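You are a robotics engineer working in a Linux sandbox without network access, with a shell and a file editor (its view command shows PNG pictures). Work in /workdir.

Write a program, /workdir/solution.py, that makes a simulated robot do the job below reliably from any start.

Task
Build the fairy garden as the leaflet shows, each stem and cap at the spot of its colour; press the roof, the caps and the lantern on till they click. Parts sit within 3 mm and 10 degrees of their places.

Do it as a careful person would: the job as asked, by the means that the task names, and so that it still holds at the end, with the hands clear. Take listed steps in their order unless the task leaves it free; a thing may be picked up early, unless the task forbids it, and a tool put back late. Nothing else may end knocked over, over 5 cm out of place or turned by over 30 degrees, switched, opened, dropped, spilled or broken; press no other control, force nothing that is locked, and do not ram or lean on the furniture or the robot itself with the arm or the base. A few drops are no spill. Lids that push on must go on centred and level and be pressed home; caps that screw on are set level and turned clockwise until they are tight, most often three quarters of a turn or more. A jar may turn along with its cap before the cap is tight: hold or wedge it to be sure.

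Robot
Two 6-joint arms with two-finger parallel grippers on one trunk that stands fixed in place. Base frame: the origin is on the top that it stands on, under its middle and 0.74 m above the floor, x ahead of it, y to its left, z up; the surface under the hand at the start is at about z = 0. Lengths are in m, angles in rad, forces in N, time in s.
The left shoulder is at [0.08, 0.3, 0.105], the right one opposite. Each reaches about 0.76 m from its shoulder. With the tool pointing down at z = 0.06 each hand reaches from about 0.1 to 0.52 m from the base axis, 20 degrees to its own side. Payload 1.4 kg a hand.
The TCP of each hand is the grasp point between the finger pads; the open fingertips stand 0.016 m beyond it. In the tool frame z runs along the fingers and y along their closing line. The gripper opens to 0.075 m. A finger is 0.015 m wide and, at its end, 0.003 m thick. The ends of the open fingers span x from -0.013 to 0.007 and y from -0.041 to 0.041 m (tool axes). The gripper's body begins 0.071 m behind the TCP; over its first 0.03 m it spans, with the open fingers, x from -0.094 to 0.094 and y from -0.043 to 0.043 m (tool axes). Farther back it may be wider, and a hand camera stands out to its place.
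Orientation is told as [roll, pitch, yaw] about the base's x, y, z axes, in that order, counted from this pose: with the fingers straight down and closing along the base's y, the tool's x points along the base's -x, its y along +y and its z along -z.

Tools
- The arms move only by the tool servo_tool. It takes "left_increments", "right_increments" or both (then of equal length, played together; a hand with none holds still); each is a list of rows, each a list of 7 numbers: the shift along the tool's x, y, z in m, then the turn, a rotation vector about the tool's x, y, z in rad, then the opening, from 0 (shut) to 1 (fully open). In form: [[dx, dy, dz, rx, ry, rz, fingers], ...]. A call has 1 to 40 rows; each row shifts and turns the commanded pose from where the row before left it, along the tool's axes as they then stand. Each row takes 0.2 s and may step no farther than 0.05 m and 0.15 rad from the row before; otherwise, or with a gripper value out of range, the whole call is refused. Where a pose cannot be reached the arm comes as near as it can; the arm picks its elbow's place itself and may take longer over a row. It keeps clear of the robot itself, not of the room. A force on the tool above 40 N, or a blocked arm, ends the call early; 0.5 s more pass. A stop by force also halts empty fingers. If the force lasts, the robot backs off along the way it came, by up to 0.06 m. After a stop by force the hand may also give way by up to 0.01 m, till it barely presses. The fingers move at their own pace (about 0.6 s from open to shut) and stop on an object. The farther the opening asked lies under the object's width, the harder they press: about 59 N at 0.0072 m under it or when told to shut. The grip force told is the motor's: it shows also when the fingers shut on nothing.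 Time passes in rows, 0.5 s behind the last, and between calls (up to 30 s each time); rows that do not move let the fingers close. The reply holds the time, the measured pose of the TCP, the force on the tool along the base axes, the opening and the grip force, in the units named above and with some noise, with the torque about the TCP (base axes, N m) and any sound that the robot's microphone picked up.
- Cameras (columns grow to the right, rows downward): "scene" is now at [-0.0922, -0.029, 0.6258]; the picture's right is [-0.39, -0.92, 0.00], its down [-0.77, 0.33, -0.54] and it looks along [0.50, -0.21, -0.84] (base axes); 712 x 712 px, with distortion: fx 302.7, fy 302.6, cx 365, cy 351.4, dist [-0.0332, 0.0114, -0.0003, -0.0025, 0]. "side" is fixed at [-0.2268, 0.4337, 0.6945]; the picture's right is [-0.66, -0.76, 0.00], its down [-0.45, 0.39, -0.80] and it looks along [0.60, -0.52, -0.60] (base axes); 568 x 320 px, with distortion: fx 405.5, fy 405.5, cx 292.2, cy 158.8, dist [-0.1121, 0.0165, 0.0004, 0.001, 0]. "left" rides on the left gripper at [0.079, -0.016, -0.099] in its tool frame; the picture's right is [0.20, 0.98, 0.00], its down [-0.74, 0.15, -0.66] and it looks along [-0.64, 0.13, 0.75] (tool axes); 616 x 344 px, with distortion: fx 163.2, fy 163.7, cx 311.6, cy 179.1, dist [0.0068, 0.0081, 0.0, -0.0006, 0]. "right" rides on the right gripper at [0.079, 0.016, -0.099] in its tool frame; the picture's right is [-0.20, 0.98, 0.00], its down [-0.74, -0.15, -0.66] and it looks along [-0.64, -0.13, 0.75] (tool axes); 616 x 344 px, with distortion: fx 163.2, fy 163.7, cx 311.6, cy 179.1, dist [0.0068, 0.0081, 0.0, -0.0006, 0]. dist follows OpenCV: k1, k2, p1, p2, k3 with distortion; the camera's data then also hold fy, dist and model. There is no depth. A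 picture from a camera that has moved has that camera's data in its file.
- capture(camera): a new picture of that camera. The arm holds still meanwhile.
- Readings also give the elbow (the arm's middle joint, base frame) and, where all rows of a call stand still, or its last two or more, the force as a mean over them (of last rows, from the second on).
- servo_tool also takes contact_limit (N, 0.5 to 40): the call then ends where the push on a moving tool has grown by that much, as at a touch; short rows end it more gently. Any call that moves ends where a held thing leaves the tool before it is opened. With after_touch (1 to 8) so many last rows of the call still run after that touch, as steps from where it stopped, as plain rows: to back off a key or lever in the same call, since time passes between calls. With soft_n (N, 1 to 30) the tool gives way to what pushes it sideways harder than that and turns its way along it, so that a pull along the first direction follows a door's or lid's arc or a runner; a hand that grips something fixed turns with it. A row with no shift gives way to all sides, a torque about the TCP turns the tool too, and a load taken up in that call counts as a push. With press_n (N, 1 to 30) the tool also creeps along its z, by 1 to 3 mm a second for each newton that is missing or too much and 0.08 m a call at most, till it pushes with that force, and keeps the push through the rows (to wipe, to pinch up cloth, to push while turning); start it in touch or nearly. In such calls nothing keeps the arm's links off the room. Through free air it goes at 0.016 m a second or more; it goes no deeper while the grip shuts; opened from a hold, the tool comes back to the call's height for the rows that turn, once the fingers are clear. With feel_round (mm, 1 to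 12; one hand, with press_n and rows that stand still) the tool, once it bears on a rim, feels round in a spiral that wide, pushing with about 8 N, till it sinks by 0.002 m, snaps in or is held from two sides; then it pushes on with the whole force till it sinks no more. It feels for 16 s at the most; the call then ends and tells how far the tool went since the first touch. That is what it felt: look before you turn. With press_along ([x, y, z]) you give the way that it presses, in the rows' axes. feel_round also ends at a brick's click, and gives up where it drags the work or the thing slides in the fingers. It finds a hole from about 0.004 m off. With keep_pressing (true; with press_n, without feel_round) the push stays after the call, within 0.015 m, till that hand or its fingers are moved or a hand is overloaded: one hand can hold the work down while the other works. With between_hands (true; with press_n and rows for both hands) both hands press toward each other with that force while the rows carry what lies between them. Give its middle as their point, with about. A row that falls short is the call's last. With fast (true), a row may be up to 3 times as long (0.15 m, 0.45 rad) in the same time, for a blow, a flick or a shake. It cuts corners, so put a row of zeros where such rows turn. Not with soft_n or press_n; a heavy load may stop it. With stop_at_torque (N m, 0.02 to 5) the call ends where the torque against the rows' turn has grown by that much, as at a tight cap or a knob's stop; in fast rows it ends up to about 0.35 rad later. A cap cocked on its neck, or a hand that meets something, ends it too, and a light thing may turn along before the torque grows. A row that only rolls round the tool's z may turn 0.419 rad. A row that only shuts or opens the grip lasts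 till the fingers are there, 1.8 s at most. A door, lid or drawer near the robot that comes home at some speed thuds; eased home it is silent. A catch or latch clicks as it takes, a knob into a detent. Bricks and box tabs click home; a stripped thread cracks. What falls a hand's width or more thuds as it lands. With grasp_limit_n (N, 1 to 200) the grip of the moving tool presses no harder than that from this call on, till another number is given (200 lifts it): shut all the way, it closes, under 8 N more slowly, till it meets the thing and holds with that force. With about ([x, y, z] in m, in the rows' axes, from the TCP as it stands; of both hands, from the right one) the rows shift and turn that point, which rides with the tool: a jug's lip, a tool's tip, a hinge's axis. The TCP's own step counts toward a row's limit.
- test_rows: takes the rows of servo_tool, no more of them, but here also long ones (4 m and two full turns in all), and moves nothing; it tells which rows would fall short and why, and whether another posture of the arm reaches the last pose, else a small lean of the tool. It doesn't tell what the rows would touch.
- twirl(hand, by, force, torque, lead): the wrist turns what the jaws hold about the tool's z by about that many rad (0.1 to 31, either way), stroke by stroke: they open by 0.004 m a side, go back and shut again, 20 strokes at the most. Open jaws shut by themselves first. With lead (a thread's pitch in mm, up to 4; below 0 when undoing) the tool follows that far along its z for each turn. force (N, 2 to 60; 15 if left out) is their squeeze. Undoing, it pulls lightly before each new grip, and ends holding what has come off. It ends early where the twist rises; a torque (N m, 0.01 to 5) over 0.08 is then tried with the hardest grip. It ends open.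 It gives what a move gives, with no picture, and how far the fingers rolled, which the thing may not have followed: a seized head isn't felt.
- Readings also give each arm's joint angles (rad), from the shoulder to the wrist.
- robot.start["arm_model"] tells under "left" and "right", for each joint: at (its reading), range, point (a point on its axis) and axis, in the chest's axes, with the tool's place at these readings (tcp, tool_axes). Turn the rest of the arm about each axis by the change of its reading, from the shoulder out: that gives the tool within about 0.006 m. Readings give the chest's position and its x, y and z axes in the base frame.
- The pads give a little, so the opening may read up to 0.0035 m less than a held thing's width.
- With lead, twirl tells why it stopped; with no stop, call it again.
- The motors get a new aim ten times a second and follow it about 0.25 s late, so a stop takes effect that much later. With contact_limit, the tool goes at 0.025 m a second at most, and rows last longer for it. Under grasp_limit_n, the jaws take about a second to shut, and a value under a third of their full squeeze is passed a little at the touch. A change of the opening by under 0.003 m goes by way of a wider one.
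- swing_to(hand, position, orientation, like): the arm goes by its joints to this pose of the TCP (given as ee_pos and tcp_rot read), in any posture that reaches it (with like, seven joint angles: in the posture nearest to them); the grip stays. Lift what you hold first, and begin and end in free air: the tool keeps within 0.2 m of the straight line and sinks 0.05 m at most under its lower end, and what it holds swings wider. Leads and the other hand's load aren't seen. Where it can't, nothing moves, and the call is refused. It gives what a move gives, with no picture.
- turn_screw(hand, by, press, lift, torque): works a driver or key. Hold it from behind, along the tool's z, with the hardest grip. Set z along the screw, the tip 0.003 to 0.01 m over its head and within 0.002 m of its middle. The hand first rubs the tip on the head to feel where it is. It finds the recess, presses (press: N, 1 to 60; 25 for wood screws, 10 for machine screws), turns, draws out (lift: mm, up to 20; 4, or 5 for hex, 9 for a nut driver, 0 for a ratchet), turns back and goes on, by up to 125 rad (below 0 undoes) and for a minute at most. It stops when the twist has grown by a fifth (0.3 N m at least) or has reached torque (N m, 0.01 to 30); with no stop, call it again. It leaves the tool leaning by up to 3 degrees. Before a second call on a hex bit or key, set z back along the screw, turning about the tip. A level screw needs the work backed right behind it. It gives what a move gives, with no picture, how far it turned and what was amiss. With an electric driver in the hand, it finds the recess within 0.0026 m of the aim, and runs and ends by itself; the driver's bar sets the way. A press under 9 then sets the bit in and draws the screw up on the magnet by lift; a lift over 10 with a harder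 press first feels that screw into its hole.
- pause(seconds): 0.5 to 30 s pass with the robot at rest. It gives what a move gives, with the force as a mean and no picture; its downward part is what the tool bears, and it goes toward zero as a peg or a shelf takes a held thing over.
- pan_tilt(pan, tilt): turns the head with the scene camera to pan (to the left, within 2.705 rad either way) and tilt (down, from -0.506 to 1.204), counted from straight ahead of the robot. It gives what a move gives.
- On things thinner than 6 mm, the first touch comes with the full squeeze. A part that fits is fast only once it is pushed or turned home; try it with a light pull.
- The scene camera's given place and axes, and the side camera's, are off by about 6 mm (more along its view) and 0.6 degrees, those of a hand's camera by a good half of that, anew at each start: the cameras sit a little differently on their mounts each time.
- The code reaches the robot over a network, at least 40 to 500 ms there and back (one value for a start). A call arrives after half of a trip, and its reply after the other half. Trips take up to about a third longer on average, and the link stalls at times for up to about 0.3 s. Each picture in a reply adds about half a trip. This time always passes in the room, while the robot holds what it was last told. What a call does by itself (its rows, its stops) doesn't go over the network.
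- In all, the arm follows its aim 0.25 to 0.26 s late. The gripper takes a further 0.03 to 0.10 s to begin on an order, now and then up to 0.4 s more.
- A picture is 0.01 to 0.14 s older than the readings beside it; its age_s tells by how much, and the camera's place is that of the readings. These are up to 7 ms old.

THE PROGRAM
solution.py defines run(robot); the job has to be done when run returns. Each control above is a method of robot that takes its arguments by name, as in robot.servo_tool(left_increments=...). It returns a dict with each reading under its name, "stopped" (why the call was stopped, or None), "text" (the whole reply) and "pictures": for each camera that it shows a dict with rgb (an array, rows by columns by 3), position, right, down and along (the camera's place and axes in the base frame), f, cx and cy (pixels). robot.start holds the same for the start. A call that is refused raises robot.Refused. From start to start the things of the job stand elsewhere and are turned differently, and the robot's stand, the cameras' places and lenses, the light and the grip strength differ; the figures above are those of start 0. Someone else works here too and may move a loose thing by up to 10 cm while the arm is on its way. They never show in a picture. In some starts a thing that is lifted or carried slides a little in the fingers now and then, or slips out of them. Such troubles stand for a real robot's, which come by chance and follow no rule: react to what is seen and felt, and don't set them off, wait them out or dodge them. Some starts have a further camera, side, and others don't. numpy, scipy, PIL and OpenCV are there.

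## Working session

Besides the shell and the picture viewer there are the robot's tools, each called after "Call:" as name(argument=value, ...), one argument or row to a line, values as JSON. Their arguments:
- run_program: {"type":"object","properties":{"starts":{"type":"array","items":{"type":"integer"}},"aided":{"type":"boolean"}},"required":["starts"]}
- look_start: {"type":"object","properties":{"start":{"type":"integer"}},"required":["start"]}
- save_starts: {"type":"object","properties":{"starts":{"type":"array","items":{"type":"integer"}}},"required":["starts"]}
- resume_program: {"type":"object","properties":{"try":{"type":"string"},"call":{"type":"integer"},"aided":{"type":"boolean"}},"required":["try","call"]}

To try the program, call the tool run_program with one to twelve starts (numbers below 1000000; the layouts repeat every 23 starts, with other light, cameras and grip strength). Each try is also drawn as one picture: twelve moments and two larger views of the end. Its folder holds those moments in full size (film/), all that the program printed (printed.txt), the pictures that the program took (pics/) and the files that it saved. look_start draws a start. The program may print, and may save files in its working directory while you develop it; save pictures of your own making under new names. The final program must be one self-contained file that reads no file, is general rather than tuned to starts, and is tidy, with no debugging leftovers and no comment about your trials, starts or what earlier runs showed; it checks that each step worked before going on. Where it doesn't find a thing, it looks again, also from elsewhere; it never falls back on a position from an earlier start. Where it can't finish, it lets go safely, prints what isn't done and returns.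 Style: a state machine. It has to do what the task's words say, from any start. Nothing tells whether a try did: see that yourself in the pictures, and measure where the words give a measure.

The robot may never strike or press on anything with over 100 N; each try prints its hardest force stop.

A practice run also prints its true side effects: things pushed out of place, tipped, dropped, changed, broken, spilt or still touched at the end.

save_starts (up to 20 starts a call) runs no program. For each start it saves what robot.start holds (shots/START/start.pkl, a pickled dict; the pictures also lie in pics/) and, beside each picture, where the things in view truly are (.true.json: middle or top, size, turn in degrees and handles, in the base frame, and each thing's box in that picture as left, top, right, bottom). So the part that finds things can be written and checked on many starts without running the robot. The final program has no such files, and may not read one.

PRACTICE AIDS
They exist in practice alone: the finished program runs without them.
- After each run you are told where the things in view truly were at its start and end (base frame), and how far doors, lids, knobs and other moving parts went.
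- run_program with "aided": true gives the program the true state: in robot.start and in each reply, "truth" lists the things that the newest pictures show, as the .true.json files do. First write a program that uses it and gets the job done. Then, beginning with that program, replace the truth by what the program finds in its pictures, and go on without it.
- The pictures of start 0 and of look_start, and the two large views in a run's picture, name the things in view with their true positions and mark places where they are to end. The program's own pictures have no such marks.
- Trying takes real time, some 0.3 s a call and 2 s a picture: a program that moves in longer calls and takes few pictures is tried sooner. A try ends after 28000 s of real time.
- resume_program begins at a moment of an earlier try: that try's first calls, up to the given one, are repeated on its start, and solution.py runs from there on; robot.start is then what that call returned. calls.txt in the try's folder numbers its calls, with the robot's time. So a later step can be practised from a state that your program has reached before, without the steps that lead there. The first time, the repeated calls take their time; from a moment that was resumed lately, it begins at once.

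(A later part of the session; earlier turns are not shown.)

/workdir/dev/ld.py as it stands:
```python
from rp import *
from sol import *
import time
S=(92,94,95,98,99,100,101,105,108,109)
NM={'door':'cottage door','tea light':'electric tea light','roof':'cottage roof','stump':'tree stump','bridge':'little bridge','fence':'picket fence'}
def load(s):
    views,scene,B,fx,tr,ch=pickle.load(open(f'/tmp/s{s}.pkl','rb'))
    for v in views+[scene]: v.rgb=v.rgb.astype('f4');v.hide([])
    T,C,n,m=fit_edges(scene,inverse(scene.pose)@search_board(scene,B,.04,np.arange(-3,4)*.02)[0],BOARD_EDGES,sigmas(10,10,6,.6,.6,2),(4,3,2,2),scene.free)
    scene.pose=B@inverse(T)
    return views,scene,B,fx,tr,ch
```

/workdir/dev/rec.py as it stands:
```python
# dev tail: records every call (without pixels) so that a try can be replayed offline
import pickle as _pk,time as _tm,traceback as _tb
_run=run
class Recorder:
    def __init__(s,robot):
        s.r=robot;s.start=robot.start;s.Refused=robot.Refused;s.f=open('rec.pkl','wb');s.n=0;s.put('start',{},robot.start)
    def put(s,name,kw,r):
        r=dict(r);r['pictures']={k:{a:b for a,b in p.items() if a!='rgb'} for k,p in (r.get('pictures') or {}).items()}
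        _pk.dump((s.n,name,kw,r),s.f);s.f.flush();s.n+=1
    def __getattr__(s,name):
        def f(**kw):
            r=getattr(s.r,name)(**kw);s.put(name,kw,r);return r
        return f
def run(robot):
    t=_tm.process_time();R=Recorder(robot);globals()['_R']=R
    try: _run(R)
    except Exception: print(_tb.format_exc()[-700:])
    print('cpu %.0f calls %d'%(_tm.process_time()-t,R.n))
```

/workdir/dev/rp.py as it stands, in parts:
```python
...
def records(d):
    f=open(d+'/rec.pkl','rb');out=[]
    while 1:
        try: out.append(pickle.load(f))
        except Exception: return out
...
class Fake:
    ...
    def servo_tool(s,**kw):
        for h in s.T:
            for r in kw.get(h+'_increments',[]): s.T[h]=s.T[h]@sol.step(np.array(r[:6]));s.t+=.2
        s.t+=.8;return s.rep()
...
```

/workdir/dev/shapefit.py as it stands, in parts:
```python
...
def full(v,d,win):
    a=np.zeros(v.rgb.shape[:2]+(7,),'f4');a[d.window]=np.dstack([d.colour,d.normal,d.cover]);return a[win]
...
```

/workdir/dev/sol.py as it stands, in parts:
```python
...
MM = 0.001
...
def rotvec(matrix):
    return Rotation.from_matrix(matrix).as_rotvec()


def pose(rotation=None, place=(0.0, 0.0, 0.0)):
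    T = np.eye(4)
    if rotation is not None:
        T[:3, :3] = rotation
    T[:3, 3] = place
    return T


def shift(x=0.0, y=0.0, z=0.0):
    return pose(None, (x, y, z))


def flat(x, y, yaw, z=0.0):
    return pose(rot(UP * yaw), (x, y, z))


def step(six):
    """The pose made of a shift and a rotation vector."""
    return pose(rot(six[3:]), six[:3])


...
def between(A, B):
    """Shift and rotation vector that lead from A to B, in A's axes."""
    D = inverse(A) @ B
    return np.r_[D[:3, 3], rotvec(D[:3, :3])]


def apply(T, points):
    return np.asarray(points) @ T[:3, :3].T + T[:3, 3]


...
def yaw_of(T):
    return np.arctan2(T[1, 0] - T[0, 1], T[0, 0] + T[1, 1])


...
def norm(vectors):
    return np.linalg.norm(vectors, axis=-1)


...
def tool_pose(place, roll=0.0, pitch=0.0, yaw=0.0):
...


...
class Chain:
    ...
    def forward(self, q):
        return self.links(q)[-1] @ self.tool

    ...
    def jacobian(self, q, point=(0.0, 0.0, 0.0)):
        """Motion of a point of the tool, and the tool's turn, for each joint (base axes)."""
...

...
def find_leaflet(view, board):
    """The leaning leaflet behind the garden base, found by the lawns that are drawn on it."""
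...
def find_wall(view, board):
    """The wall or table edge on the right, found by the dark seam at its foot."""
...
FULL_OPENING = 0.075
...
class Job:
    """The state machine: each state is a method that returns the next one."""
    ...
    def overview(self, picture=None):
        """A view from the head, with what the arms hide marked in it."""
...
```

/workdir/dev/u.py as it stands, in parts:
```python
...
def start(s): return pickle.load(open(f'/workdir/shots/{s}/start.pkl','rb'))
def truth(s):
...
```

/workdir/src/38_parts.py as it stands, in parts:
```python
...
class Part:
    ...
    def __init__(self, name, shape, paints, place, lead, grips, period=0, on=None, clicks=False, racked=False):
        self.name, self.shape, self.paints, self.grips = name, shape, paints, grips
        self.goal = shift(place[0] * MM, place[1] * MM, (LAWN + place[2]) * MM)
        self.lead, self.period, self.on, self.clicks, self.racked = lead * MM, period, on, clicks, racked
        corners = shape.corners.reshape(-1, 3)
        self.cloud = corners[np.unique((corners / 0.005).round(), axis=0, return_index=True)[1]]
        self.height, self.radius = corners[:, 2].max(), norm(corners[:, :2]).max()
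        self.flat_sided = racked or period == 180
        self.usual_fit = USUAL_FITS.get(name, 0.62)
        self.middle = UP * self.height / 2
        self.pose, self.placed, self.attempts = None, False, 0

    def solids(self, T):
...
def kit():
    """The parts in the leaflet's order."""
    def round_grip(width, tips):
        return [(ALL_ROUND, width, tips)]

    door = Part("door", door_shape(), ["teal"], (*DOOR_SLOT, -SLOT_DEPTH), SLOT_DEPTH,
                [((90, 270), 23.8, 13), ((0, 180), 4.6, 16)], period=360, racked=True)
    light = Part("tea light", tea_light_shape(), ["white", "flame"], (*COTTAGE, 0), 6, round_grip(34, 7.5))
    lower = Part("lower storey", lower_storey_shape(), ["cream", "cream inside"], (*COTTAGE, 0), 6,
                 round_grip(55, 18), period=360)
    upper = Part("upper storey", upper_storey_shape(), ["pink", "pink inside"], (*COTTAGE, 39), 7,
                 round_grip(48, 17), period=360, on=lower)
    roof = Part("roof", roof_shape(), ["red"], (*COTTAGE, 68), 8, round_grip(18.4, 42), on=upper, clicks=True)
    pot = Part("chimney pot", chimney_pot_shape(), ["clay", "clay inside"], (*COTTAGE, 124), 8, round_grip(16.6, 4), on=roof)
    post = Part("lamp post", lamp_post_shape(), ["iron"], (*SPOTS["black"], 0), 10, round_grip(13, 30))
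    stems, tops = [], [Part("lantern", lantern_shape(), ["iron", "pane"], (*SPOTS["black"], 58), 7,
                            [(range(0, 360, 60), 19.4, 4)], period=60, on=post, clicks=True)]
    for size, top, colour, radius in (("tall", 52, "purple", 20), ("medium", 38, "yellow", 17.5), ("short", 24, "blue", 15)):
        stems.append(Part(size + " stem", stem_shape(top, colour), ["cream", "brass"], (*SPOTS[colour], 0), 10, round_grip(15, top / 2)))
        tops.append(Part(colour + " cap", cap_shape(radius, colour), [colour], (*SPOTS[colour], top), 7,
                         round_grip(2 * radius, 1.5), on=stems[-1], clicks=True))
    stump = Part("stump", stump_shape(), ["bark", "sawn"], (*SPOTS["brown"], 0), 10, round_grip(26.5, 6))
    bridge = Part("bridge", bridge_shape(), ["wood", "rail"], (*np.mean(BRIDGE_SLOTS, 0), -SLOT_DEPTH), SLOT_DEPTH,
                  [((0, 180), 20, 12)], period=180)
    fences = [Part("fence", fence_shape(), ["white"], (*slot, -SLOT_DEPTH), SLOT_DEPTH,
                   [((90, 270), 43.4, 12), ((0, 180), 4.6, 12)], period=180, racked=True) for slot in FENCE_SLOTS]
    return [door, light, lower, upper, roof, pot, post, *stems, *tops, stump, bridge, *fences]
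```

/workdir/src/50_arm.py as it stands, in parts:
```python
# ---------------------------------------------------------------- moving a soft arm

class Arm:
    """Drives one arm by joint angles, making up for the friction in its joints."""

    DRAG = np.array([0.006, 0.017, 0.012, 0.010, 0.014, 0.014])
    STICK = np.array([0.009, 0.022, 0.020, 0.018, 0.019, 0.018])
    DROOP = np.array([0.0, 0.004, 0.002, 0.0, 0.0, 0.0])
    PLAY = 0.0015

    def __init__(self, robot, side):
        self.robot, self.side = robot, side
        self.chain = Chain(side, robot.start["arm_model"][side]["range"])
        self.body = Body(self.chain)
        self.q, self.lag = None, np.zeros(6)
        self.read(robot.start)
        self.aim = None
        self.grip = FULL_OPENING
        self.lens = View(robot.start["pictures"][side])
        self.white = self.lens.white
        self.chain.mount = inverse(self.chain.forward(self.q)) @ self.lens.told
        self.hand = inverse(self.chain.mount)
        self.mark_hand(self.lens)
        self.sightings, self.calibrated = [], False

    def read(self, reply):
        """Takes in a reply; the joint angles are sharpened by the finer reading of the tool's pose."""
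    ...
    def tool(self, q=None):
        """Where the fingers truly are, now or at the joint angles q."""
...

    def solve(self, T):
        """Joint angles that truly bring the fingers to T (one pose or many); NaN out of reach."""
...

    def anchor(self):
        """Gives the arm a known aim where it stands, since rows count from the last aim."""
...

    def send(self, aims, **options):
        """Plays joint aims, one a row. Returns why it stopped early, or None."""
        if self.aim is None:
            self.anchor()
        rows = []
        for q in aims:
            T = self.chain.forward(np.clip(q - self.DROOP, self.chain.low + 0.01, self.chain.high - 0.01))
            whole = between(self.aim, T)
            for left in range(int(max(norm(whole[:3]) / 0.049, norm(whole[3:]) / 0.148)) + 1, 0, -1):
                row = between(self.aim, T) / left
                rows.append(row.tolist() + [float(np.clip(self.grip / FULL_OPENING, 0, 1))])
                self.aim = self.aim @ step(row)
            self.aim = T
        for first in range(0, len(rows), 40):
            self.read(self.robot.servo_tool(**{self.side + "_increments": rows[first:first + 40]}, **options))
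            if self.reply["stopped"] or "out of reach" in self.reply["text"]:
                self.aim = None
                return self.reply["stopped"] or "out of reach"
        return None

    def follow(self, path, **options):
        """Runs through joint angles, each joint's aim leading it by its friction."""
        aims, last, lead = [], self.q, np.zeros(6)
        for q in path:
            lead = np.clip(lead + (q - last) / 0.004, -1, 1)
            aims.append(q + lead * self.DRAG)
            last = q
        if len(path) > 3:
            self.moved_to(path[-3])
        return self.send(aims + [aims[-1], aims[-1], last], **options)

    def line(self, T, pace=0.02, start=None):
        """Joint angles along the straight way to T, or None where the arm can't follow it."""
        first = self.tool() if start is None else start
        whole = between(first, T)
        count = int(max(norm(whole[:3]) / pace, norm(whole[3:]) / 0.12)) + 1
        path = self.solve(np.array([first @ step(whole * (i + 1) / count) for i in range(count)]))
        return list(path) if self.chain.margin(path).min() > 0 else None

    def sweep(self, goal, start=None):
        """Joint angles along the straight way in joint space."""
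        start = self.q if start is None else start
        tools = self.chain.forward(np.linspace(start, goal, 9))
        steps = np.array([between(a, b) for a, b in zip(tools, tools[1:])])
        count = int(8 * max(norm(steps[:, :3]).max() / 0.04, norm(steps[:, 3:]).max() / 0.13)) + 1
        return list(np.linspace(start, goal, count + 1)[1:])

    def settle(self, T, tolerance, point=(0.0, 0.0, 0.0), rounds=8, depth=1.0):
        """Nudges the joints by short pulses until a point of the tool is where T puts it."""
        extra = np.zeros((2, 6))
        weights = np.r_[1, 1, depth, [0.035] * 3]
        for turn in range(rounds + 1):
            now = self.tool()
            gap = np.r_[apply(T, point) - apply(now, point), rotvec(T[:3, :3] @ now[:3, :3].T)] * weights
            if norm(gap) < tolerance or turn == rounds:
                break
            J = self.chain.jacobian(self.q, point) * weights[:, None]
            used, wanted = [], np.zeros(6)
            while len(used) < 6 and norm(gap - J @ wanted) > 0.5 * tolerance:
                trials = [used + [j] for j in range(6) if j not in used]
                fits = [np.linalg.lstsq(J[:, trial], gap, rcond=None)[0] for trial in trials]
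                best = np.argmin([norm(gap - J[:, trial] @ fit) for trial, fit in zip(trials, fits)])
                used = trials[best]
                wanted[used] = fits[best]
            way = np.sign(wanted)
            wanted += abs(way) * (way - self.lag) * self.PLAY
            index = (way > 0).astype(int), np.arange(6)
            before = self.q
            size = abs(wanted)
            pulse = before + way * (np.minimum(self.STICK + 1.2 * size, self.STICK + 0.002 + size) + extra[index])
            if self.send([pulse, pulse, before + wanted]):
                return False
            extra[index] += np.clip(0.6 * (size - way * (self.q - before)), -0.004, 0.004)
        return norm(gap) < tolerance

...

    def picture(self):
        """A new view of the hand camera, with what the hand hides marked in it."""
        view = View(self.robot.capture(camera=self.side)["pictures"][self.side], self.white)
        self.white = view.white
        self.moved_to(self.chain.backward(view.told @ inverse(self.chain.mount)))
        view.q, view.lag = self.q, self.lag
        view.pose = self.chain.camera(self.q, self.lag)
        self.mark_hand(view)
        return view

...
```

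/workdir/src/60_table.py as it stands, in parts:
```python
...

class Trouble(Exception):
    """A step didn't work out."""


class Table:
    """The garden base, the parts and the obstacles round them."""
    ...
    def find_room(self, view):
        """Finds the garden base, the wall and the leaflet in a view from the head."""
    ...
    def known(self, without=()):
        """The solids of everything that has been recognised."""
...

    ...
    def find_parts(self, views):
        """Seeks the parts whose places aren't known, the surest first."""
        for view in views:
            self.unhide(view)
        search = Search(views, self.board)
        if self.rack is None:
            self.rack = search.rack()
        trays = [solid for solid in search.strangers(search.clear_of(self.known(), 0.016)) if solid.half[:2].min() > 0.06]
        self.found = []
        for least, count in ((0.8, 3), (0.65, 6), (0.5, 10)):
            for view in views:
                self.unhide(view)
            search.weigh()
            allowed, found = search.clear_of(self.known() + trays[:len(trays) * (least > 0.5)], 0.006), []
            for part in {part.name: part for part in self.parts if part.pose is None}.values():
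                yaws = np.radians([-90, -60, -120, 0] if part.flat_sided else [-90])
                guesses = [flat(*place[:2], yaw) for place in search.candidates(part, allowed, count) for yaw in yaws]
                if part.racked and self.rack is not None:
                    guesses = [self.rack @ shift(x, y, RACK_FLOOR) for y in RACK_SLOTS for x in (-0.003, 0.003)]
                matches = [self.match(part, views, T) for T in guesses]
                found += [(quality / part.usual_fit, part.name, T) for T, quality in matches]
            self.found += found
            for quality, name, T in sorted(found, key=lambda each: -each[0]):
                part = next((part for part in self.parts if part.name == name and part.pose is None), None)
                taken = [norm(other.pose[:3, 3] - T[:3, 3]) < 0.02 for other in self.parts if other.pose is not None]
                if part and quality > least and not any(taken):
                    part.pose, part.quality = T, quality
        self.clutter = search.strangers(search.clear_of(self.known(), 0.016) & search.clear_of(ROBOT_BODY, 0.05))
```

View /workdir/start0/pics/000_scene.png

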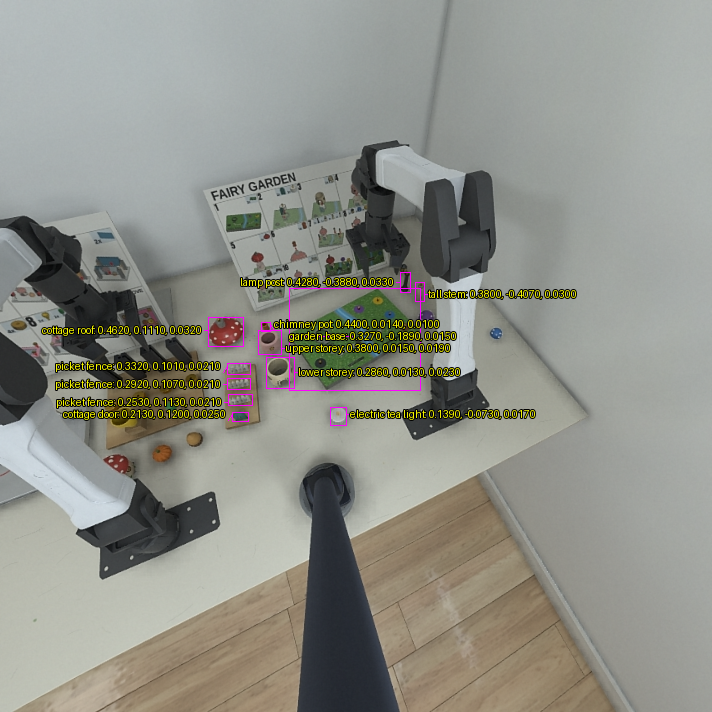

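```bash
cd /workdir; head -c 3000 dev/tab.txt; echo; cat dev/orbit.py; ls runs; ls runs/012_start92 runs/012_start92/pics | head -60
```

```text
0 [0.3982, 0.2926, 0.1132] [0.3978, -0.2938, 0.1219] [-0.405, 0.997] [-0.0001, -0.0, 0.105] {'scene': ((712, 712), 302.7, 'radial'), 'right': ((344, 616), 163.2, 'radial'), 'left': ((344, 616), 163.2, 'radial'), 'side': ((320, 568), 405.5, 'radial')}
1 [0.3994, 0.2935, 0.1128] [0.1571, -0.5377, 0.1219] [-0.506, 0.848] [-0.0001, -0.0002, 0.105] {'scene': ((712, 712), 290.4, 'radial'), 'right': ((344, 616), 163.2, 'radial'), 'left': ((344, 616), 163.2, 'radial'), 'side': ((320, 568), 401.3, 'radial')}
2 [0.3975, 0.2934, 0.1182] [0.159, -0.5386, 0.1252] [-0.541, 0.942] [-0.0, -0.0001, 0.105] {'scene': ((712, 712), 323.6, 'radial'), 'right': ((344, 616), 163.2, 'radial'), 'left': ((344, 616), 163.2, 'radial'), 'side': ((320, 568), 405.5, 'radial')}
3 [0.3946, 0.2938, 0.1142] [0.399, -0.2945, 0.1214] [-0.264, 1.143] [0.0, 0.0, 0.1049] {'scene': ((712, 712), 286.3, 'radial'), 'right': ((344, 616), 163.2, 'radial'), 'left': ((344, 616), 163.2, 'radial'), 'side': ((320, 568), 340.7, 'radial')}
4 [0.3975, 0.293, 0.1127] [0.158, -0.5383, 0.1219] [-0.496, 1.011] [0.0, -0.0001, 0.1048] {'scene': ((712, 712), 293.7, 'radial'), 'right': ((344, 616), 163.2, 'radial'), 'left': ((344, 616), 163.2, 'radial'), 'side': ((320, 568), 405.5, 'radial')}
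5 [0.3977, 0.2937, 0.1073] [0.3983, -0.2935, 0.1215] [-0.403, 0.967] [-0.0, -0.0001, 0.1051] {'scene': ((712, 712), 340.2, 'radial'), 'right': ((344, 616), 163.2, 'radial'), 'left': ((344, 616), 163.2, 'radial'), 'side': ((320, 568), 398.5, 'radial')}
6 [0.3982, 0.2933, 0.1123] [0.3992, -0.2936, 0.1214] [-0.197, 1.107] [0.0, 0.0, 0.1052] {'scene': ((712, 712), 344.7, 'radial'), 'right': ((344, 616), 163.2, 'radial'), 'left': ((344, 616), 163.2, 'radial'), 'side': ((320, 568), 405.5, 'radial')}
7 [0.398, 0.2932, 0.1133] [0.1861, -0.6289, 0.1166] [-0.457, 1.061] [0.0, 0.0001, 0.105] {'scene': ((712, 712), 375.7, 'radial'), 'right': ((344, 616), 163.2, 'radial'), 'left': ((344, 616), 163.2, 'radial'), 'side': ((320, 568), 398.5, 'radial')}
8 [0.3979, 0.2933, 0.1125] [0.1573, -0.5376, 0.1221] [-0.408, 1.096] [-0.0, 0.0001, 0.1053] {'scene': ((712, 712), 344.8, 'radial'), 'right': ((344, 616), 163.2, 'radial'), 'left': ((344, 616), 163.2, 'radial'), 'side': ((320, 568), 383.0, 'radial')}
9 [0.398, 0.2933, 0.1129] [0.3989, -0.2935, 0.1218] [-0.56, 0.84] [0.0, 0.0, 0.1049] {'scene': ((712, 712), 312.9, 'radial'), 'right': ((344, 616), 163.2, 'radial'), 'left': ((344, 616), 163.2, 'radial'), 'side': ((320, 568), 405.5, 'radial')}
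10 [0.3975, 0.2938, 0.1155] [0.1574, -0.5382, 0.1226] [-0.483, 0.887] [0.0001, -0.0001, 0.1048] {'scene': ((712, 712), 344.2, 'radial'), 'right': ((344, 616), 163.2, 'radial'), 'left': ((344, 616), 163.2, 'radial'), 'side': ((320, 568), 405.5, 'radial')}
11 [0.3976, 0.2935, 0.1047] [0.1858, -0.6265, 0.1174] [-0.504, 0.937] [0.0001, -0.0001, 0.1049] {'scene': ((712, 712), 357.2, 'radial'), 'right': ((344, 616), 163.2, 'radial'), 'left': ((344, 616), 163.2, 'radial'), 'side': ((320, 568), 384.3, 'radial')
import pickle,time
def run(robot):
    log=[];R=Arm(robot,'right');L=Arm(robot,'left')
    B=flat(.331,-.288,np.radians(-106));st={'B':B}
    cap=robot.capture
    class Rb:
        def __getattr__(s,n): return getattr(robot,n)
        def capture(s,camera):
            r=cap(camera=camera);st['pic']=r['pictures'][camera];st['truth']=r.get('truth')
            return r
    R.robot=L.robot=Rb();S={R:[],L:[]};Bs={R:B,L:B}
    def look(a,tag,cal=False):
        v=a.picture()
        if cal:
            B1,sc=search_board(v,Bs[a],.03,np.radians([-4,-2,0,2,4]))
            T,C,n,m=fit_edges(v,inverse(v.pose)@B1,BOARD_EDGES,np.diag(np.r_[[.01]*3,[.05]*3]**2),(8,4,2,2),v.free)
            S[a].append((a.q,a.lag,inverse(T),0));a.chain.calibrate(S[a],B);B2=a.chain.camera(a.q,a.lag)@T;Bs[a]=flat(*B2[:2,3],yaw_of(B2))
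            a.hand=inverse(a.chain.mount@step(a.chain.errors[21:]))
        log.append(dict(tag=tag,side=a.side,pic=st['pic'],q=a.q,lag=a.lag,qR=R.q,lagR=R.lag,opening=R.opening,ownopening=a.opening,B=Bs[a],cam=a.chain.camera(a.q,a.lag),tool=R.tool(),truth=st['truth'],hand=a.hand))
    def ok(a,T):
        q=a.solve(T);return q is not None and a.chain.margin(q)>.03
    def go(a,T):
        if not ok(a,T): print('unreachable',a.side,T[:3,3].round(3));return False
        s=a.follow(a.sweep(a.solve(T)))
        if s: print('stop',s)
        return True
    def line(T,pace=.02):
        p=R.line(T,pace)
        if p is None: print('no line');return go(R,T)
        s=R.follow(p)
        if s: print('stop',s)
    for x,y,z,r,p,w in[(0,.02,.15,0,0,0),(.1,.03,.12,.2,-.3,.7),(.08,.0,.11,-.2,.1,-.7),(-.08,.04,.13,.25,-.4,-.5),(-.1,0,.11,-.2,.15,.9),(0,.07,.1,-.25,-.3,.2),(0,-.03,.09,0,0,0)]:
        go(R,tool_pose(apply(B,[x,y,z]),r,p,w));look(R,'cal',True)
    B9=flat(.323,-.2914,np.arctan2(-.9573,-.289))
    T=[('tea',.086,-.152,.021,.034,.033,None),('lower',.291,-.085,.036,.055,.046,0),('upper',.369,-.084,.031,.051,.037,0),('pot',.492,-.094,.02,.017,.02,None),('door',.224,-.003,.040,.024,.039,.087),('fence',.264,.001,.034,.044,.031,.087),
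       ('tall',.391,-.481,.047,.022,.059,None),('medium',.392,-.527,.033,.018,.045,None),('short',.25,-.484,.03,.022,.031,None),('post',.466,-.485,.05,.023,.065,None),('stump',.518,-.607,.02,.03,.02,None),('bridge',.156,-.477,.024,.02,.031,-1.257),('roof',.432,.003,.058,.02,.064,None),
       ('purple',.3198,-.4981,.019,.042,.023,None),('yellow',.2718,-.5534,.019,.038,.021,None),('blue',.2295,-.631,.019,.034,.02,None),('lantern',.316,-.633,.019,.022,.022,None)]
    z=unit(np.array([.3,-1,0]));x=np.cross(z,UP);Lt=pose(np.c_[x,np.cross(z,x),z],[.30,-.10,.19])
    L.grip=0;away=shift(.06,.3,.06)@flat(0,0,1.0)@shift(-.06,-.3)@Lt;go(L,tool_pose([.35,.29,.27],0,-.9,0));go(L,away)
    P=apply(Lt,[.062,-.014,-.035]);hub=tool_pose([.27,-.3,.15],0,-.3,0)
    for n,cx,cy,gz,w,h,yaw in T:
        new=n in('purple','yellow','blue','lantern')
        c=apply(Bs[R]@inverse(B9 if new else B),[cx,cy,0]);z0=.005 if n in('door','fence') else 0
        az=np.arctan2(c[1]+.3,c[0]-.06);r=norm(c[:2]-[.06,-.3]);pitch=-.7 if r>.52 else -.45 if n in('blue','lantern') else -.35 if r>.43 else -.15 if r>.36 else 0
        if yaw is None: yaw=az
        if n in('fence','door','lower','upper'): pitch=0
        G=tool_pose([c[0],c[1],gz],0,pitch,yaw);op=min(.075,w+.016);R.grip=op
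        up=shift(c[0],c[1],.125)@pose(rot(np.array([np.sin(az),-np.cos(az),0])*(.15 if pitch==0 and r>.36 else 0)))@tool_pose([0,0,0],0,pitch,yaw)
        if not go(R,up): continue
        look(R,'above '+n);line(shift(0,0,.035)@G);R.settle(shift(0,0,.035)@G,.002,rounds=2);look(R,'near '+n)
        line(G,.008);R.settle(G,.001,rounds=4);look(R,'at '+n);R.set_grip(0,grasp_limit_n=25);look(R,'held '+n)
        print(n,R.opening)
        G=R.tool();held=inverse(G)@shift(c[0],c[1],z0)
        line(shift(0,0,.035)@G);line(up);go(R,hub)
        if new or n in('fence','stump'):
            go(L,Lt)
            for dz,pp,w2 in((0,-.35+pitch*.5,1.4),(.012,-1.05+pitch*.8,1.4)):
                Q=tool_pose([0,0,0],0,pp,w2);Q=shift(*(P+[0,0,dz]-apply(Q@held,[0,0,h/2])))@Q
                if go(R,Q): look(L,'show '+n)
            go(R,hub);go(L,away)
        spot=apply(Bs[R],[.056,.010,.020]);D=flat(*spot[:2],-yaw,.0203)@inverse(held)
        go(R,shift(0,0,.07)@D);line(shift(0,0,.012)@D);look(R,'over '+n);line(D,.003);look(R,'down '+n);R.set_grip(op);line(shift(0,0,.07)@D);R.grip=.075
        mid=spot+[0,0,h/2];big=max(0,w-.03)*.8
        for yw,pt,dist in((-1.8,-.1,.15+h*.5),(-1.1,-.6,.12),(-.5,-.6,.115),(0,-1.0,.105),(.5,-.6,.115),(1.1,-.6,.12),(1.8,-.1,.15+h*.5),(0,.1,.145+h*.5)):
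            Q=tool_pose([0,0,0],0,pt,yw);b=.2 if pt<-.5 else .3;Q=shift(*(mid-apply(Q,np.array([.079,.016,-.099])+(dist+big)*np.array([-np.sin(b),-.1,np.cos(b)]))))@Q
            Q[2,3]=max(Q[2,3],.062 if pt>-.9 else .085)
            if go(R,Q): look(R,'orbit '+n)
        R.grip=op;go(R,shift(0,0,.08)@D);line(shift(0,0,.02)@D);line(D,.006);R.settle(D,.001,rounds=3);R.set_grip(0);line(shift(0,0,.08)@D);go(R,hub)
        go(R,up);line(shift(0,0,.035)@G);line(shift(0,0,.012)@G)
        if z0: R.settle(shift(0,0,.012)@G,.001)
        line(G,.004);R.set_grip(op);line(shift(0,0,.035)@G);line(up);go(R,hub)
        pickle.dump(log,open('log.pkl','wb'))
002_start1
004_start1
005_start0
006_start0
007_start0
007_start3
008_start0
008_start19
008_start4
009_start19
010_start19
010_start42
010_start65
011_start13
011_start9
012_start100
012_start101
012_start105
012_start108
012_start109
012_start92
012_start94
012_start95
012_start98
012_start99
runs/012_start92:
calls.txt
film
film.png
pics
printed.txt
rec.pkl
solution.py

runs/012_start92/pics:
000_left.json
000_left.png
000_right.json
000_right.png
000_scene.json
000_scene.png
000_side.json
000_side.png
007_scene.json
007_scene.png
009_scene.json
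009_scene.png
011_right.json
011_right.png
014_right.json
014_right.png
016_right.json
016_right.png
019_right.json
019_right.png
021_right.json
021_right.png
024_right.json
024_right.png
026_right.json
026_right.png
029_right.json
029_right.png
031_right.json
031_right.png
034_right.json
034_right.png
036_right.json
036_right.png
039_right.json
039_right.png
041_right.json
041_right.png
044_right.json
044_right.png
```

View /workdir/start0/pics/000_right.png

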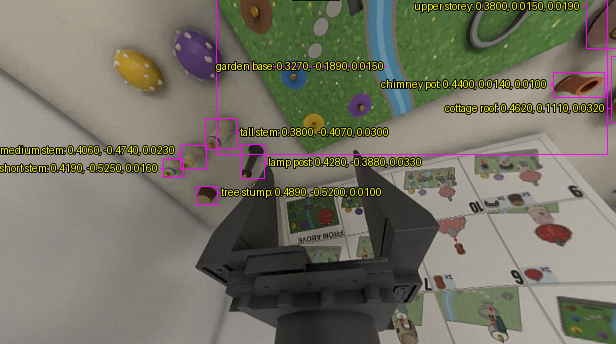

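```bash
cd /workdir; cat > build.sh <<'E'
#!/bin/bash
# ./build.sh            -> final solution.py (lines ending in #dev are dropped);  ./build.sh tail.py -> with a development tail
cd /workdir; (cat src/*.py; echo; echo "def LOG(*a, **k): pass") > dev/sol.py
if [ $# = 0 ]; then cat src/*.py | grep -v '#dev$' > solution.py; else cp dev/sol.py solution.py; fi
for t in "$@"; do echo >> solution.py; cat dev/$t >> solution.py; done
E
python - <<'E'
import sys;sys.path.insert(0,'dev')
from rp import *
r=records('runs/012_start92')
print(r[12][1],r[12][3]['text']);print(r[0][3]['arm_model']['right']['range']);print(r[0][3]['truth'][:3]); print([k for k in r[12][3]])
for x in r[:16]: print(x[0],x[1],list(x[3]['pictures']),len(x[3].get('truth',[])))
E
head -20 runs/012_start92/calls.txt; cat dev/probe.py
```

```text
servo_tool clock: 27.9
left_ee_pos: [0.1494, 0.4447, 0.1878]
left_tcp_rot: [0.013, -0.358, 0.997]
left_contact_force: [0.8, -1.1, 0.3]
left_moment: [0.07, 0.04, -0.01]
left_opening: 0.075
left_grasp_force: 0.0
left_joint angles: [-1.005, -0.506, 0.0, 1.943, 1.346, 1.581, -0.009]
left_elbow: [0.002, 0.209, 0.336]
right_ee_pos: [0.288, -0.1983, 0.1169]
right_tcp_rot: [-0.642, -0.164, 1.548]
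right_contact_force: [0.3, -0.5, 2.1]
right_moment: [-0.07, 0.07, 0.04]
right_opening: 0.075
right_grasp_force: 0.0
right_joint angles: [0.773, -0.525, 0.0, 2.4, 0.691, 1.913, -0.824]
right_elbow: [-0.0209, -0.378, 0.3328]
right joints allow a turn about the tool's z of: [3.142, -1.222]
chest position: [0.0001, 0.0001, 0.105]
chest axes: [[1.0, 0.0, 0.0], [0.0, 1.0, 0.0], [0.0, 0.0, 1.0]]
head pan, tilt: [-0.291, 1.058]
[[-2.58309, 3.01942], [-1.53589, 2.05949], [0.0, 0.0], [0.03491, 3.05433], [-1.53589, 1.53589], [0.03491, 3.10669], [-2.05949, 2.05949]]
[{'name': 'garden base', 'centre': [0.327, -0.189, 0.015], 'size': [0.28, 0.18, 0.03], 'yaw': -78.0, 'tilt': 0, 'foot_top_z': [0.0, 0.03]}, {'name': 'electric tea light', 'centre': [0.139, -0.073, 0.017], 'size': [0.034, 0.034, 0.033], 'yaw': -102.0, 'tilt': 0, 'foot_top_z': [0.0, 0.033]}, {'name': 'lower storey', 'centre': [0.286, 0.013, 0.023], 'size': [0.055, 0.055, 0.046], 'yaw': -90.0, 'tilt': 0, 'foot_top_z': [0.0, 0.046]}]
['stopped', 'text', 'clock', 'left_ee_pos', 'left_tcp_rot', 'left_contact_force', 'left_moment', 'left_opening', 'left_grasp_force', 'left_joint angles', 'left_elbow', 'right_ee_pos', 'right_tcp_rot', 'right_contact_force', 'right_moment', 'right_opening', 'right_grasp_force', 'right_joint angles', 'right_elbow', "right joints allow a turn about the tool's z of", 'chest position', 'chest axes', 'head pan, tilt', 'truth', 'pictures']
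0 start ['scene', 'right', 'left', 'side'] 16
1 swing_to [] 16
2 servo_tool [] 16
3 swing_to [] 16
4 servo_tool [] 16
5 capture ['scene'] 16
6 servo_tool [] 16
7 capture ['scene'] 16
8 servo_tool [] 16
9 capture ['right'] 16
10 servo_tool [] 16
11 capture ['right'] 16
12 servo_tool [] 16
13 capture ['right'] 16
14 servo_tool [] 16
15 capture ['right'] 16
1 2.5 s swing_to
2 6.6 s servo_tool
3 8.0 s swing_to
4 12.5 s servo_tool
5 12.6 s capture
6 17.3 s servo_tool
7 17.4 s capture
8 20.6 s servo_tool
9 20.8 s capture
10 24.8 s servo_tool
11 24.9 s capture
12 27.9 s servo_tool
13 28.1 s capture
14 32.7 s servo_tool
15 32.8 s capture
16 36.0 s servo_tool
17 36.1 s capture
18 38.6 s servo_tool
19 38.7 s capture
20 41.1 s servo_tool
import pickle
def run(robot):
    R=Arm(robot,'right');L=Arm(robot,'left')
    L.follow(L.sweep(L.solve(tool_pose([.37,.29,.2],0,-.5,0))));L.follow(L.sweep(L.solve(tool_pose([.2,.5,.2],0,-.4,.96))))
    R.follow(R.sweep(R.solve(tool_pose([.28,-.3,.15],0,0,0))))
    rng=np.random.default_rng(int(abs(robot.start['right_contact_force'][0])*1000+robot.start['pictures']['scene']['f']*10));out=[]
    while len(out)<330:
        p=[rng.uniform(.04,.28),rng.uniform(-.48,.12),rng.choice([.02,.045,.08,.13])]
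        if min(np.hypot(p[0]-.06,p[1]+.3),np.hypot(p[0],p[1]))>.2: continue
        T=tool_pose(p,0,rng.uniform(-.6,.7),rng.uniform(-3.14,3.14));q=R.chain.backward(T)
        if q is None or R.chain.margin(q)<.03: continue
        rows=[];A=R.aim
        for k in np.linspace(0,1,7)[1:]:
            N=R.chain.forward(R.q+(q-R.q)*k);rows.append(between(A,N).tolist()+[.6]);A=N
        r=robot.test_rows(right_increments=rows);out.append((q,r['text']))
        if len(out)==1: print({k:v for k,v in r.items() if k!='text'})
    pickle.dump(out,open('log.pkl','wb'))
```

```bash
cd /workdir; python - <<'E'
s=open('src/50_arm.py').read()
a=s.index('    def send(self');b=s.index('    def follow(self')
s=s[:a]+'''    def rows(self, aims):
        """The rows that lead through joint aims, and the pose at which they end."""
        if self.aim is None:
            self.anchor()
        rows, last = [], self.aim
        for q in aims:
            T = self.chain.forward(np.clip(q - self.DROOP, self.chain.low + 0.01, self.chain.high - 0.01))
            whole = between(last, T)
            for left in range(int(max(norm(whole[:3]) / 0.049, norm(whole[3:]) / 0.148)) + 1, 0, -1):
                row = between(last, T) / left
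                rows.append(row.tolist() + [self.grip / FULL_OPENING])
                last = last @ step(row)
            last = T
        return rows, last

    def play(self, rows, **options):
        """Raises Trouble where the arm stops early."""
        for first in range(0, len(rows), 40):
            self.read(self.robot.servo_tool(**{self.side + "_increments": rows[first:first + 40]}, **options))
            if self.reply["stopped"] or "out of reach" in self.reply["text"]:
                self.aim = None
                raise Trouble(self.reply["stopped"] or "out of reach")

    def send(self, aims, **options):
        rows, self.aim = self.rows(aims)
        self.play(rows, **options)

    def can_follow(self, path):
        return "fall short" not in self.robot.test_rows(**{self.side + "_increments": self.rows(path)[0]})["text"]

'''+s[b:]
s=s.replace("        return self.send(aims + [aims[-1], aims[-1], last], **options)","        self.send(aims + [aims[-1], aims[-1], last], **options)")
a=s.index('    def line(self');b=s.index('    def sweep(self')
s=s[:a]+'''    def line(self, T, pace=0.015):
        """Joint angles along the straight way to T."""
        first = self.tool()
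        whole = between(first, T)
        count = int(max(norm(whole[:3]) / pace, norm(whole[3:]) / 0.12)) + 1
        path = self.solve(np.array([first @ step(whole * (i + 1) / count) for i in range(count)]))
        if self.chain.margin(path).min() < 0:
            raise Trouble("out of reach")
        return list(path)

'''+s[b:]
a=s.index('    def settle(self');b=s.index('    def picture(self')
s=s[:a]+'''    def arc(self, point):
        """How a point of the tool moves while the shoulder alone lowers it by one unit, and the shoulder's turn for that."""
        way = self.chain.jacobian(self.q, point)[:3, 1]
        return way / -way[2], np.eye(6)[1] / -way[2]

    def settle(self, T, tolerance, point=(0.0, 0.0, 0.0), weights=EVEN, rounds=6):
        """Nudges the joints by short pulses until a point of the tool is where T puts it. Returns their number."""
        for turn in range(rounds):
            now = self.tool()
            gap = weights @ np.r_[apply(T, point) - apply(now, point), rotvec(T[:3, :3] @ now[:3, :3].T)]
            if norm(gap) < tolerance:
                return turn
            J = weights @ self.chain.jacobian(self.q, point)
            used, wanted = [], np.zeros(6)
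            while len(used) < 6 and norm(gap - J @ wanted) > 0.6 * tolerance:
                trials = [used + [j] for j in range(6) if j not in used]
                fits = [np.linalg.lstsq(J[:, trial], gap, rcond=None)[0] for trial in trials]
                best = np.argmin([norm(gap - J[:, trial] @ fit) for trial, fit in zip(trials, fits)])
                used = trials[best]
                wanted[used] = fits[best]
            way = np.sign(wanted)
            wanted += abs(way) * (way - self.lag) * self.PLAY
            index, before, size = ((way > 0).astype(int), np.arange(6)), self.q, abs(wanted)
            pulse = before + way * (np.minimum(1.2 * size, 0.002 + size) + self.stick[index])
            self.send([pulse, pulse, before + wanted])
            LOG("pulse", gap=gap, wanted=wanted, pulse=pulse - before, got=self.q - before, q=before)  #dev
            self.stick[index] += np.clip(0.5 * (size - way * (self.q - before)), -0.003, 0.003)
        return rounds

    def set_grip(self, opening):
        self.grip = float(opening)
        self.play(self.rows([self.q] * (self.aim is None))[0] + [[0] * 6 + [self.grip / FULL_OPENING]] * 3)

'''+s[b:]
s=s.replace("        self.aim = None\n        self.grip = FULL_OPENING\n","        self.aim, self.grip = None, FULL_OPENING\n        self.stick = np.tile(self.STICK, (2, 1))\n")
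s=s.replace('''class Arm:''','''EVEN = np.diag([1, 1, 0.6, 0.035, 0.035, 0.035])


class Trouble(Exception):
    """A step didn't work out."""


class Arm:''')
s=s.replace("    PLAY = 0.0015\n","    STIFFNESS = np.array([80, 80, 80, 10, 10, 10])\n    PLAY = 0.0015\n")
s=s.replace("# ---------------------------------------------------------------- moving","\n\n# ---------------------------------------------------------------- moving")
open('src/50_arm.py','w').write(s)
E
cat > src/55_grip.py <<'E'


# ---------------------------------------------------------------- choosing a grip

PITCHES = np.array([0.45, 0.3, 0.15, 0.0, -0.15, -0.3, -0.45, -0.6, -0.75, -0.9])
GAPS = np.array([0.011, 0.0075, 0.005])
FINGERTIPS = np.array([(-6, 0, 16), (6, 0, 16)]) * MM
HEADROOM = 0.078


def hand_on_part(turn, pitch, tips):
    """The tool's pose in a part's frame, with the fingertips at the height `tips`."""
    T = flat(0, 0, np.radians(turn)) @ tool_pose(0, 0, pitch) @ shift(0.001, 0, -0.01)
    return shift(z=tips * MM - apply(T, FINGERTIPS)[:, 2].min()) @ T


class Reach:
    """How well an arm can bring its fingers down to each of many poses, round a part of some width."""

    def __init__(self, arm, tools, width, rise, solids):
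        self.q = arm.solve(np.array([shift(z=z) @ tools for z in (0, 0.3 * rise, rise)]))
        margin = arm.chain.margin(self.q).min(0)
        q = np.where(margin[..., None] > 0.04, self.q, np.nan)
        self.room, self.opening = np.full(margin.shape, -1.0), np.zeros(margin.shape)
        for gap in GAPS:
            opening = min(width + 2 * gap, FULL_OPENING)
            room = np.minimum(arm.body.room(q, solids, opening, enough=0.012).min(0), gap - 0.002)
            self.opening[room > self.room] = opening
            self.room = np.maximum(self.room, room)
            q[:, self.room > gap - 0.005] = np.nan
        wrist = abs(np.nan_to_num(self.q[0]) - arm.chain.ZERO) @ [0, 0, 0, 0, 4, 0.5]
        self.score = np.where(self.room > 0.001, -24 / (self.room / MM + 1.5) - wrist - 0.1 / np.maximum(margin, 0.04), -np.inf)


class Grip:
    """A way to take a part up and set it into its place: the tool's pose on it, and the turn it is given there."""

    def __init__(self, arm, hold, roll, width, openings, rises, score, key):
        self.arm, self.hold, self.roll, self.width = arm, hold, roll, width
        self.openings, self.rises, self.score, self.key = openings, rises, score, key


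def find_grips(arm, part, goal, solids):
    """The grips by which the arm can bring the part from where it stands to the goal."""
    grips = []
    for number, (turns, width, tips) in enumerate(part.grips):
        holds = np.array([[hand_on_part(turn, pitch, tips) for turn in turns] for pitch in PITCHES])
        rises = [max(HEADROOM - T[2, 3], part.height - tips * MM + 0.012, 0.028) for T in (part.pose, goal)]
        pick, place = (Reach(arm, T @ holds, width * MM, rise, solids) for T, rise in zip((part.pose, goal), rises))
        for i, j in np.argwhere(np.isfinite(pick.score)):
            rolls = np.array(turns) - turns[j]
            scores = np.where(rolls % max(part.period, 1) == 0, place.score[i], -np.inf)
            k = scores.argmax()
            if np.isfinite(scores[k]):
                grips.append(Grip(arm, holds[i, j], flat(0, 0, np.radians(rolls[k])), width * MM,
                                  (pick.opening[i, j], place.opening[i, k]), rises,
                                  pick.score[i, j] + scores[k] - 3 * abs(PITCHES[i] + 0.15) - 3 * number,
                                  np.array([9 * arm.chain.sign + 3 * number, 2 * PITCHES[i], np.radians(turns[j])])))
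    return grips
E
python - <<'E'
s=open('/workdir/src/38_parts.py').read()
s=s.replace("[((90, 270), 23.8, 13), ((0, 180), 4.6, 16)]","[((90, 270), 23.8, 13), ((0, 180), 4.6, 25)]").replace("[((90, 270), 43.4, 12), ((0, 180), 4.6, 12)]","[((0, 180), 4.6, 15), ((90, 270), 43.4, 13)]")
s=s.replace("        self.pose, self.placed, self.attempts = None, False, 0\n","        self.pose = self.seat = None\n        self.done, self.failures = False, []\n")
open('/workdir/src/38_parts.py','w').write(s)
s=open('/workdir/src/60_table.py').read()
s=s.replace('''class Trouble(Exception):
    """A step didn't work out."""


''','')
s=s.replace("        self.found = []\n","        self.found = []  #dev\n").replace("            self.found += found\n","            self.found += found  #dev\n").replace("part.pose, part.quality = T, quality\n","part.pose = T\n                    part.quality = quality  #dev\n")
open('/workdir/src/60_table.py','w').write(s)
E
./build.sh rec.py; cd dev; cat > t11.py <<'E'
# grip feasibility on all layouts from truth
from ld import *
import sys
for k in [int(a) for a in sys.argv[1:]] or range(23):
    R=Fake(k);J=Job(R);Tb=J.table;Tb.find_room(J.overview(R.start['pictures']['scene']));tr=truth(k);Tb.clutter=[]
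    b=[t for t in tr if t['name']=='garden base'][0];Tb.board=flat(*b['centre'][:2],np.radians(b['yaw']));used=set();t0=time.time()
    for p in Tb.parts:
        tt=[i for i,x in enumerate(tr) if x['name']==NM.get(p.name,p.name) and i not in used]
        if tt: used.add(tt[0]);x=tr[tt[0]];p.pose=flat(*x['centre'][:2],np.radians(x['yaw']),x['foot_top_z'][0])
    out=''
    for p in Tb.parts:
        G=Tb.board@p.goal
        if p.pose is not None:
            for a in J.arms:
                g=max(find_grips(a,p,G,Tb.known([p])),key=lambda g:g.score,default=None)
                if g: break
            if not g: out+=f'**{p.name} NONE {p.pose[:2,3].round(2)}** '
            elif g.score<-10 or a.side=='left': out+=f'{p.name[:5]} {a.side[0]}{g.score:.0f} p{g.key[1]/2:.2f} '
        p.pose=G
    print(k,round(time.time()-t0),out)
E
export OMP_NUM_THREADS=1 OPENBLAS_NUM_THREADS=1; python t11.py
```

```text
0 1 fence r-10 p-0.30 
1 1 fence r-10 p-0.15 
2 1 
3 1 door r-11 p-0.45 roof l-6 p-0.45 **bridge NONE [ 0.14 -0.36]** fence l-8 p-0.30 
4 1 
5 1 lower r-10 p-0.45 tall  r-11 p-0.60 fence r-10 p-0.15 
6 1 door r-11 p-0.45 short r-11 p-0.75 bridg r-15 p-0.30 fence r-12 p-0.75 
7 1 stump r-11 p-0.75 
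8 1 bridg r-10 p0.30 
9 1 tea l r-17 p0.30 
10 1 fence r-10 p-0.15 
11 1 
12 1 
13 1 **tea light NONE [ 0.22 -0.18]** **lower storey NONE [ 0.3  -0.15]** upper r-16 p-0.90 **tall stem NONE [ 0.46 -0.47]** 
14 1 fence r-11 p-0.30 fence r-10 p-0.45 
15 1 fence r-10 p-0.15 
16 1 
17 1 **tea light NONE [ 0.22 -0.15]** lower r-12 p-0.75 upper r-12 p-0.90 **chimney pot NONE [ 0.45 -0.23]** **medium stem NONE [ 0.47 -0.53]** 
18 1 **stump NONE [ 0.52 -0.73]** **bridge NONE [ 0.18 -0.64]** 
19 1 fence r-10 p-0.15 
20 1 
21 1 bridg r-10 p-0.30 fence r-10 p-0.30 
22 1 stump r-15 p-0.75 bridg r-11 p-0.30 fence r-10 p-0.15 
```

```bash
cd /workdir/dev; cat > t12.py <<'E'
from ld import *
for k in range(23):
    R=Fake(k);J=Job(R);Tb=J.table;v=J.overview(R.start['pictures']['scene']);Tb.find_room(v);tr=truth(k)
    w,l=find_wall(v,Tb.board),find_leaflet(v,Tb.board);B=Tb.board
    br=[(x['centre'][:2],x['yaw']) for x in tr if 'bridge' in x['name']]
    print(k,B[:2,3].round(3),round(np.degrees(yaw_of(B))),'wall',None if w is None else round(w[1,3]-B[1,3],3),'leaf',None if l is None else ((l[:2,3]-B[:2,3]).round(3),round(np.degrees(yaw_of(l)))),br)
E
python t12.py
```

```text
0 [ 0.332 -0.181] -78 wall -0.396 leaf (array([0.195, 0.01 ]), 5) [([0.151, -0.373], -98.0)]
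1 [ 0.266 -0.28 ] -90 wall -0.406 leaf (array([0.257, 0.11 ]), -6) [([0.109, -0.478], -95.0)]
2 [ 0.297 -0.345] -86 wall -0.4 leaf (array([0.217, 0.047]), -4) [([0.129, -0.518], -68.0)]
3 [ 0.304 -0.083] -82 wall -0.412 leaf (array([ 0.22, -0.05]), 0) [([0.144, -0.355], -115.0)]
4 [ 0.346 -0.284] -90 wall -0.4 leaf (array([0.17 , 0.003]), -3) [([0.172, -0.522], -77.0)]
5 [ 0.361 -0.216] -78 wall -0.416 leaf (array([ 0.09 , -0.138]), 23) [([0.17, -0.401], -77.0)]
6 [ 0.288 -0.084] -90 wall -0.412 leaf (array([0.22 , 0.005]), -1) [([0.165, -0.355], -65.0)]
7 [ 0.268 -0.334] -94 wall -0.412 leaf (array([0.28 , 0.015]), -3) [([0.33, -0.545], -103.0)]
8 [ 0.297 -0.257] -86 wall -0.402 leaf (array([ 0.178, -0.04 ]), 0) [([0.066, -0.452], -86.0)]
9 [ 0.34 -0.38] -90 wall -0.4 leaf (array([0.165, 0.045]), -2) [([0.129, -0.528], -85.0)]
10 [ 0.275 -0.287] -94 wall -0.41 leaf (array([0.258, 0.057]), 5) [([0.11, -0.514], -62.0)]
11 [ 0.272 -0.333] -94 wall -0.41 leaf (array([ 0.265, -0.047]), 0) [([0.213, -0.541], -81.0)]
12 [ 0.295 -0.291] -98 wall -0.41 leaf (array([0.238, 0.023]), -1) [([0.139, -0.463], -111.0)]
13 [ 0.314 -0.375] -82 wall -0.402 leaf (array([ 0.088, -0.087]), 24) [([0.104, -0.589], -70.0)]
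14 [ 0.351 -0.195] -78 wall -0.412 leaf (array([0.185, 0.065]), 3) []
15 [ 0.3   -0.296] -90 wall -0.416 leaf (array([ 0.227, -0.033]), 3) [([0.149, -0.431], -79.0)]
16 [ 0.333 -0.28 ] -98 wall -0.396 leaf (array([ 0.17 , -0.115]), 2) [([0.164, -0.539], -79.0)]
17 [ 0.298 -0.39 ] -98 wall -0.412 leaf (array([ 0.077, -0.047]), 14) [([0.173, -0.587], -71.0)]
18 [ 0.331 -0.374] -86 wall -0.416 leaf (array([0.178, 0.023]), -2) [([0.185, -0.639], -90.0)]
19 [ 0.324 -0.277] -106 wall -0.402 leaf (array([ 0.18 , -0.055]), 3) [([0.156, -0.477], -72.0)]
20 [ 0.322 -0.298] -90 wall -0.4 leaf (array([0.203, 0.06 ]), 5) [([0.205, -0.517], -82.0)]
21 [ 0.331 -0.174] -82 wall -0.418 leaf (array([ 0.19 , -0.003]), 5) [([0.214, -0.463], -86.0)]
22 [ 0.279 -0.305] -98 wall -0.402 leaf (array([0.23, 0.02]), 3) [([0.157, -0.563], -110.0)]
```

Call:
look_start(
  start=3,
)

```text
clock: 0.0
left_ee_pos: [0.3946, 0.2938, 0.1142]
left_tcp_rot: [-0.012, 0.019, 0.007]
left_contact_force: [-0.1, 0.3, -0.8]
left_moment: [0.01, 0.03, -0.01]
left_opening: 0.075
left_grasp_force: 0.0
left_joint angles: [0.01, 0.435, 0.0, 1.339, 1.386, 1.557, 0.017]
left_elbow: [0.1909, 0.299, 0.344]
right_ee_pos: [0.399, -0.2945, 0.1214]
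right_tcp_rot: [0.01, 0.016, -0.007]
right_contact_force: [-0.9, -0.4, -0.5]
right_moment: [0.0, -0.01, -0.03]
right_opening: 0.075
right_grasp_force: 0.0
right_joint angles: [0.009, 0.45, 0.0, 1.288, 1.419, 1.56, 0.016]
right_elbow: [0.1951, -0.299, 0.3431]
chest position: [0.0, 0.0, 0.1049]
chest axes: [[1.0, 0.0, 0.0], [0.0, 1.0, 0.0], [0.0, 0.0, 1.0]]
head pan, tilt: [-0.264, 1.143]
pictures: runs/013_start3/pics/000_scene.png, runs/013_start3/pics/000_right.png, runs/013_start3/pics/000_left.png, runs/013_start3/pics/000_side.png
```

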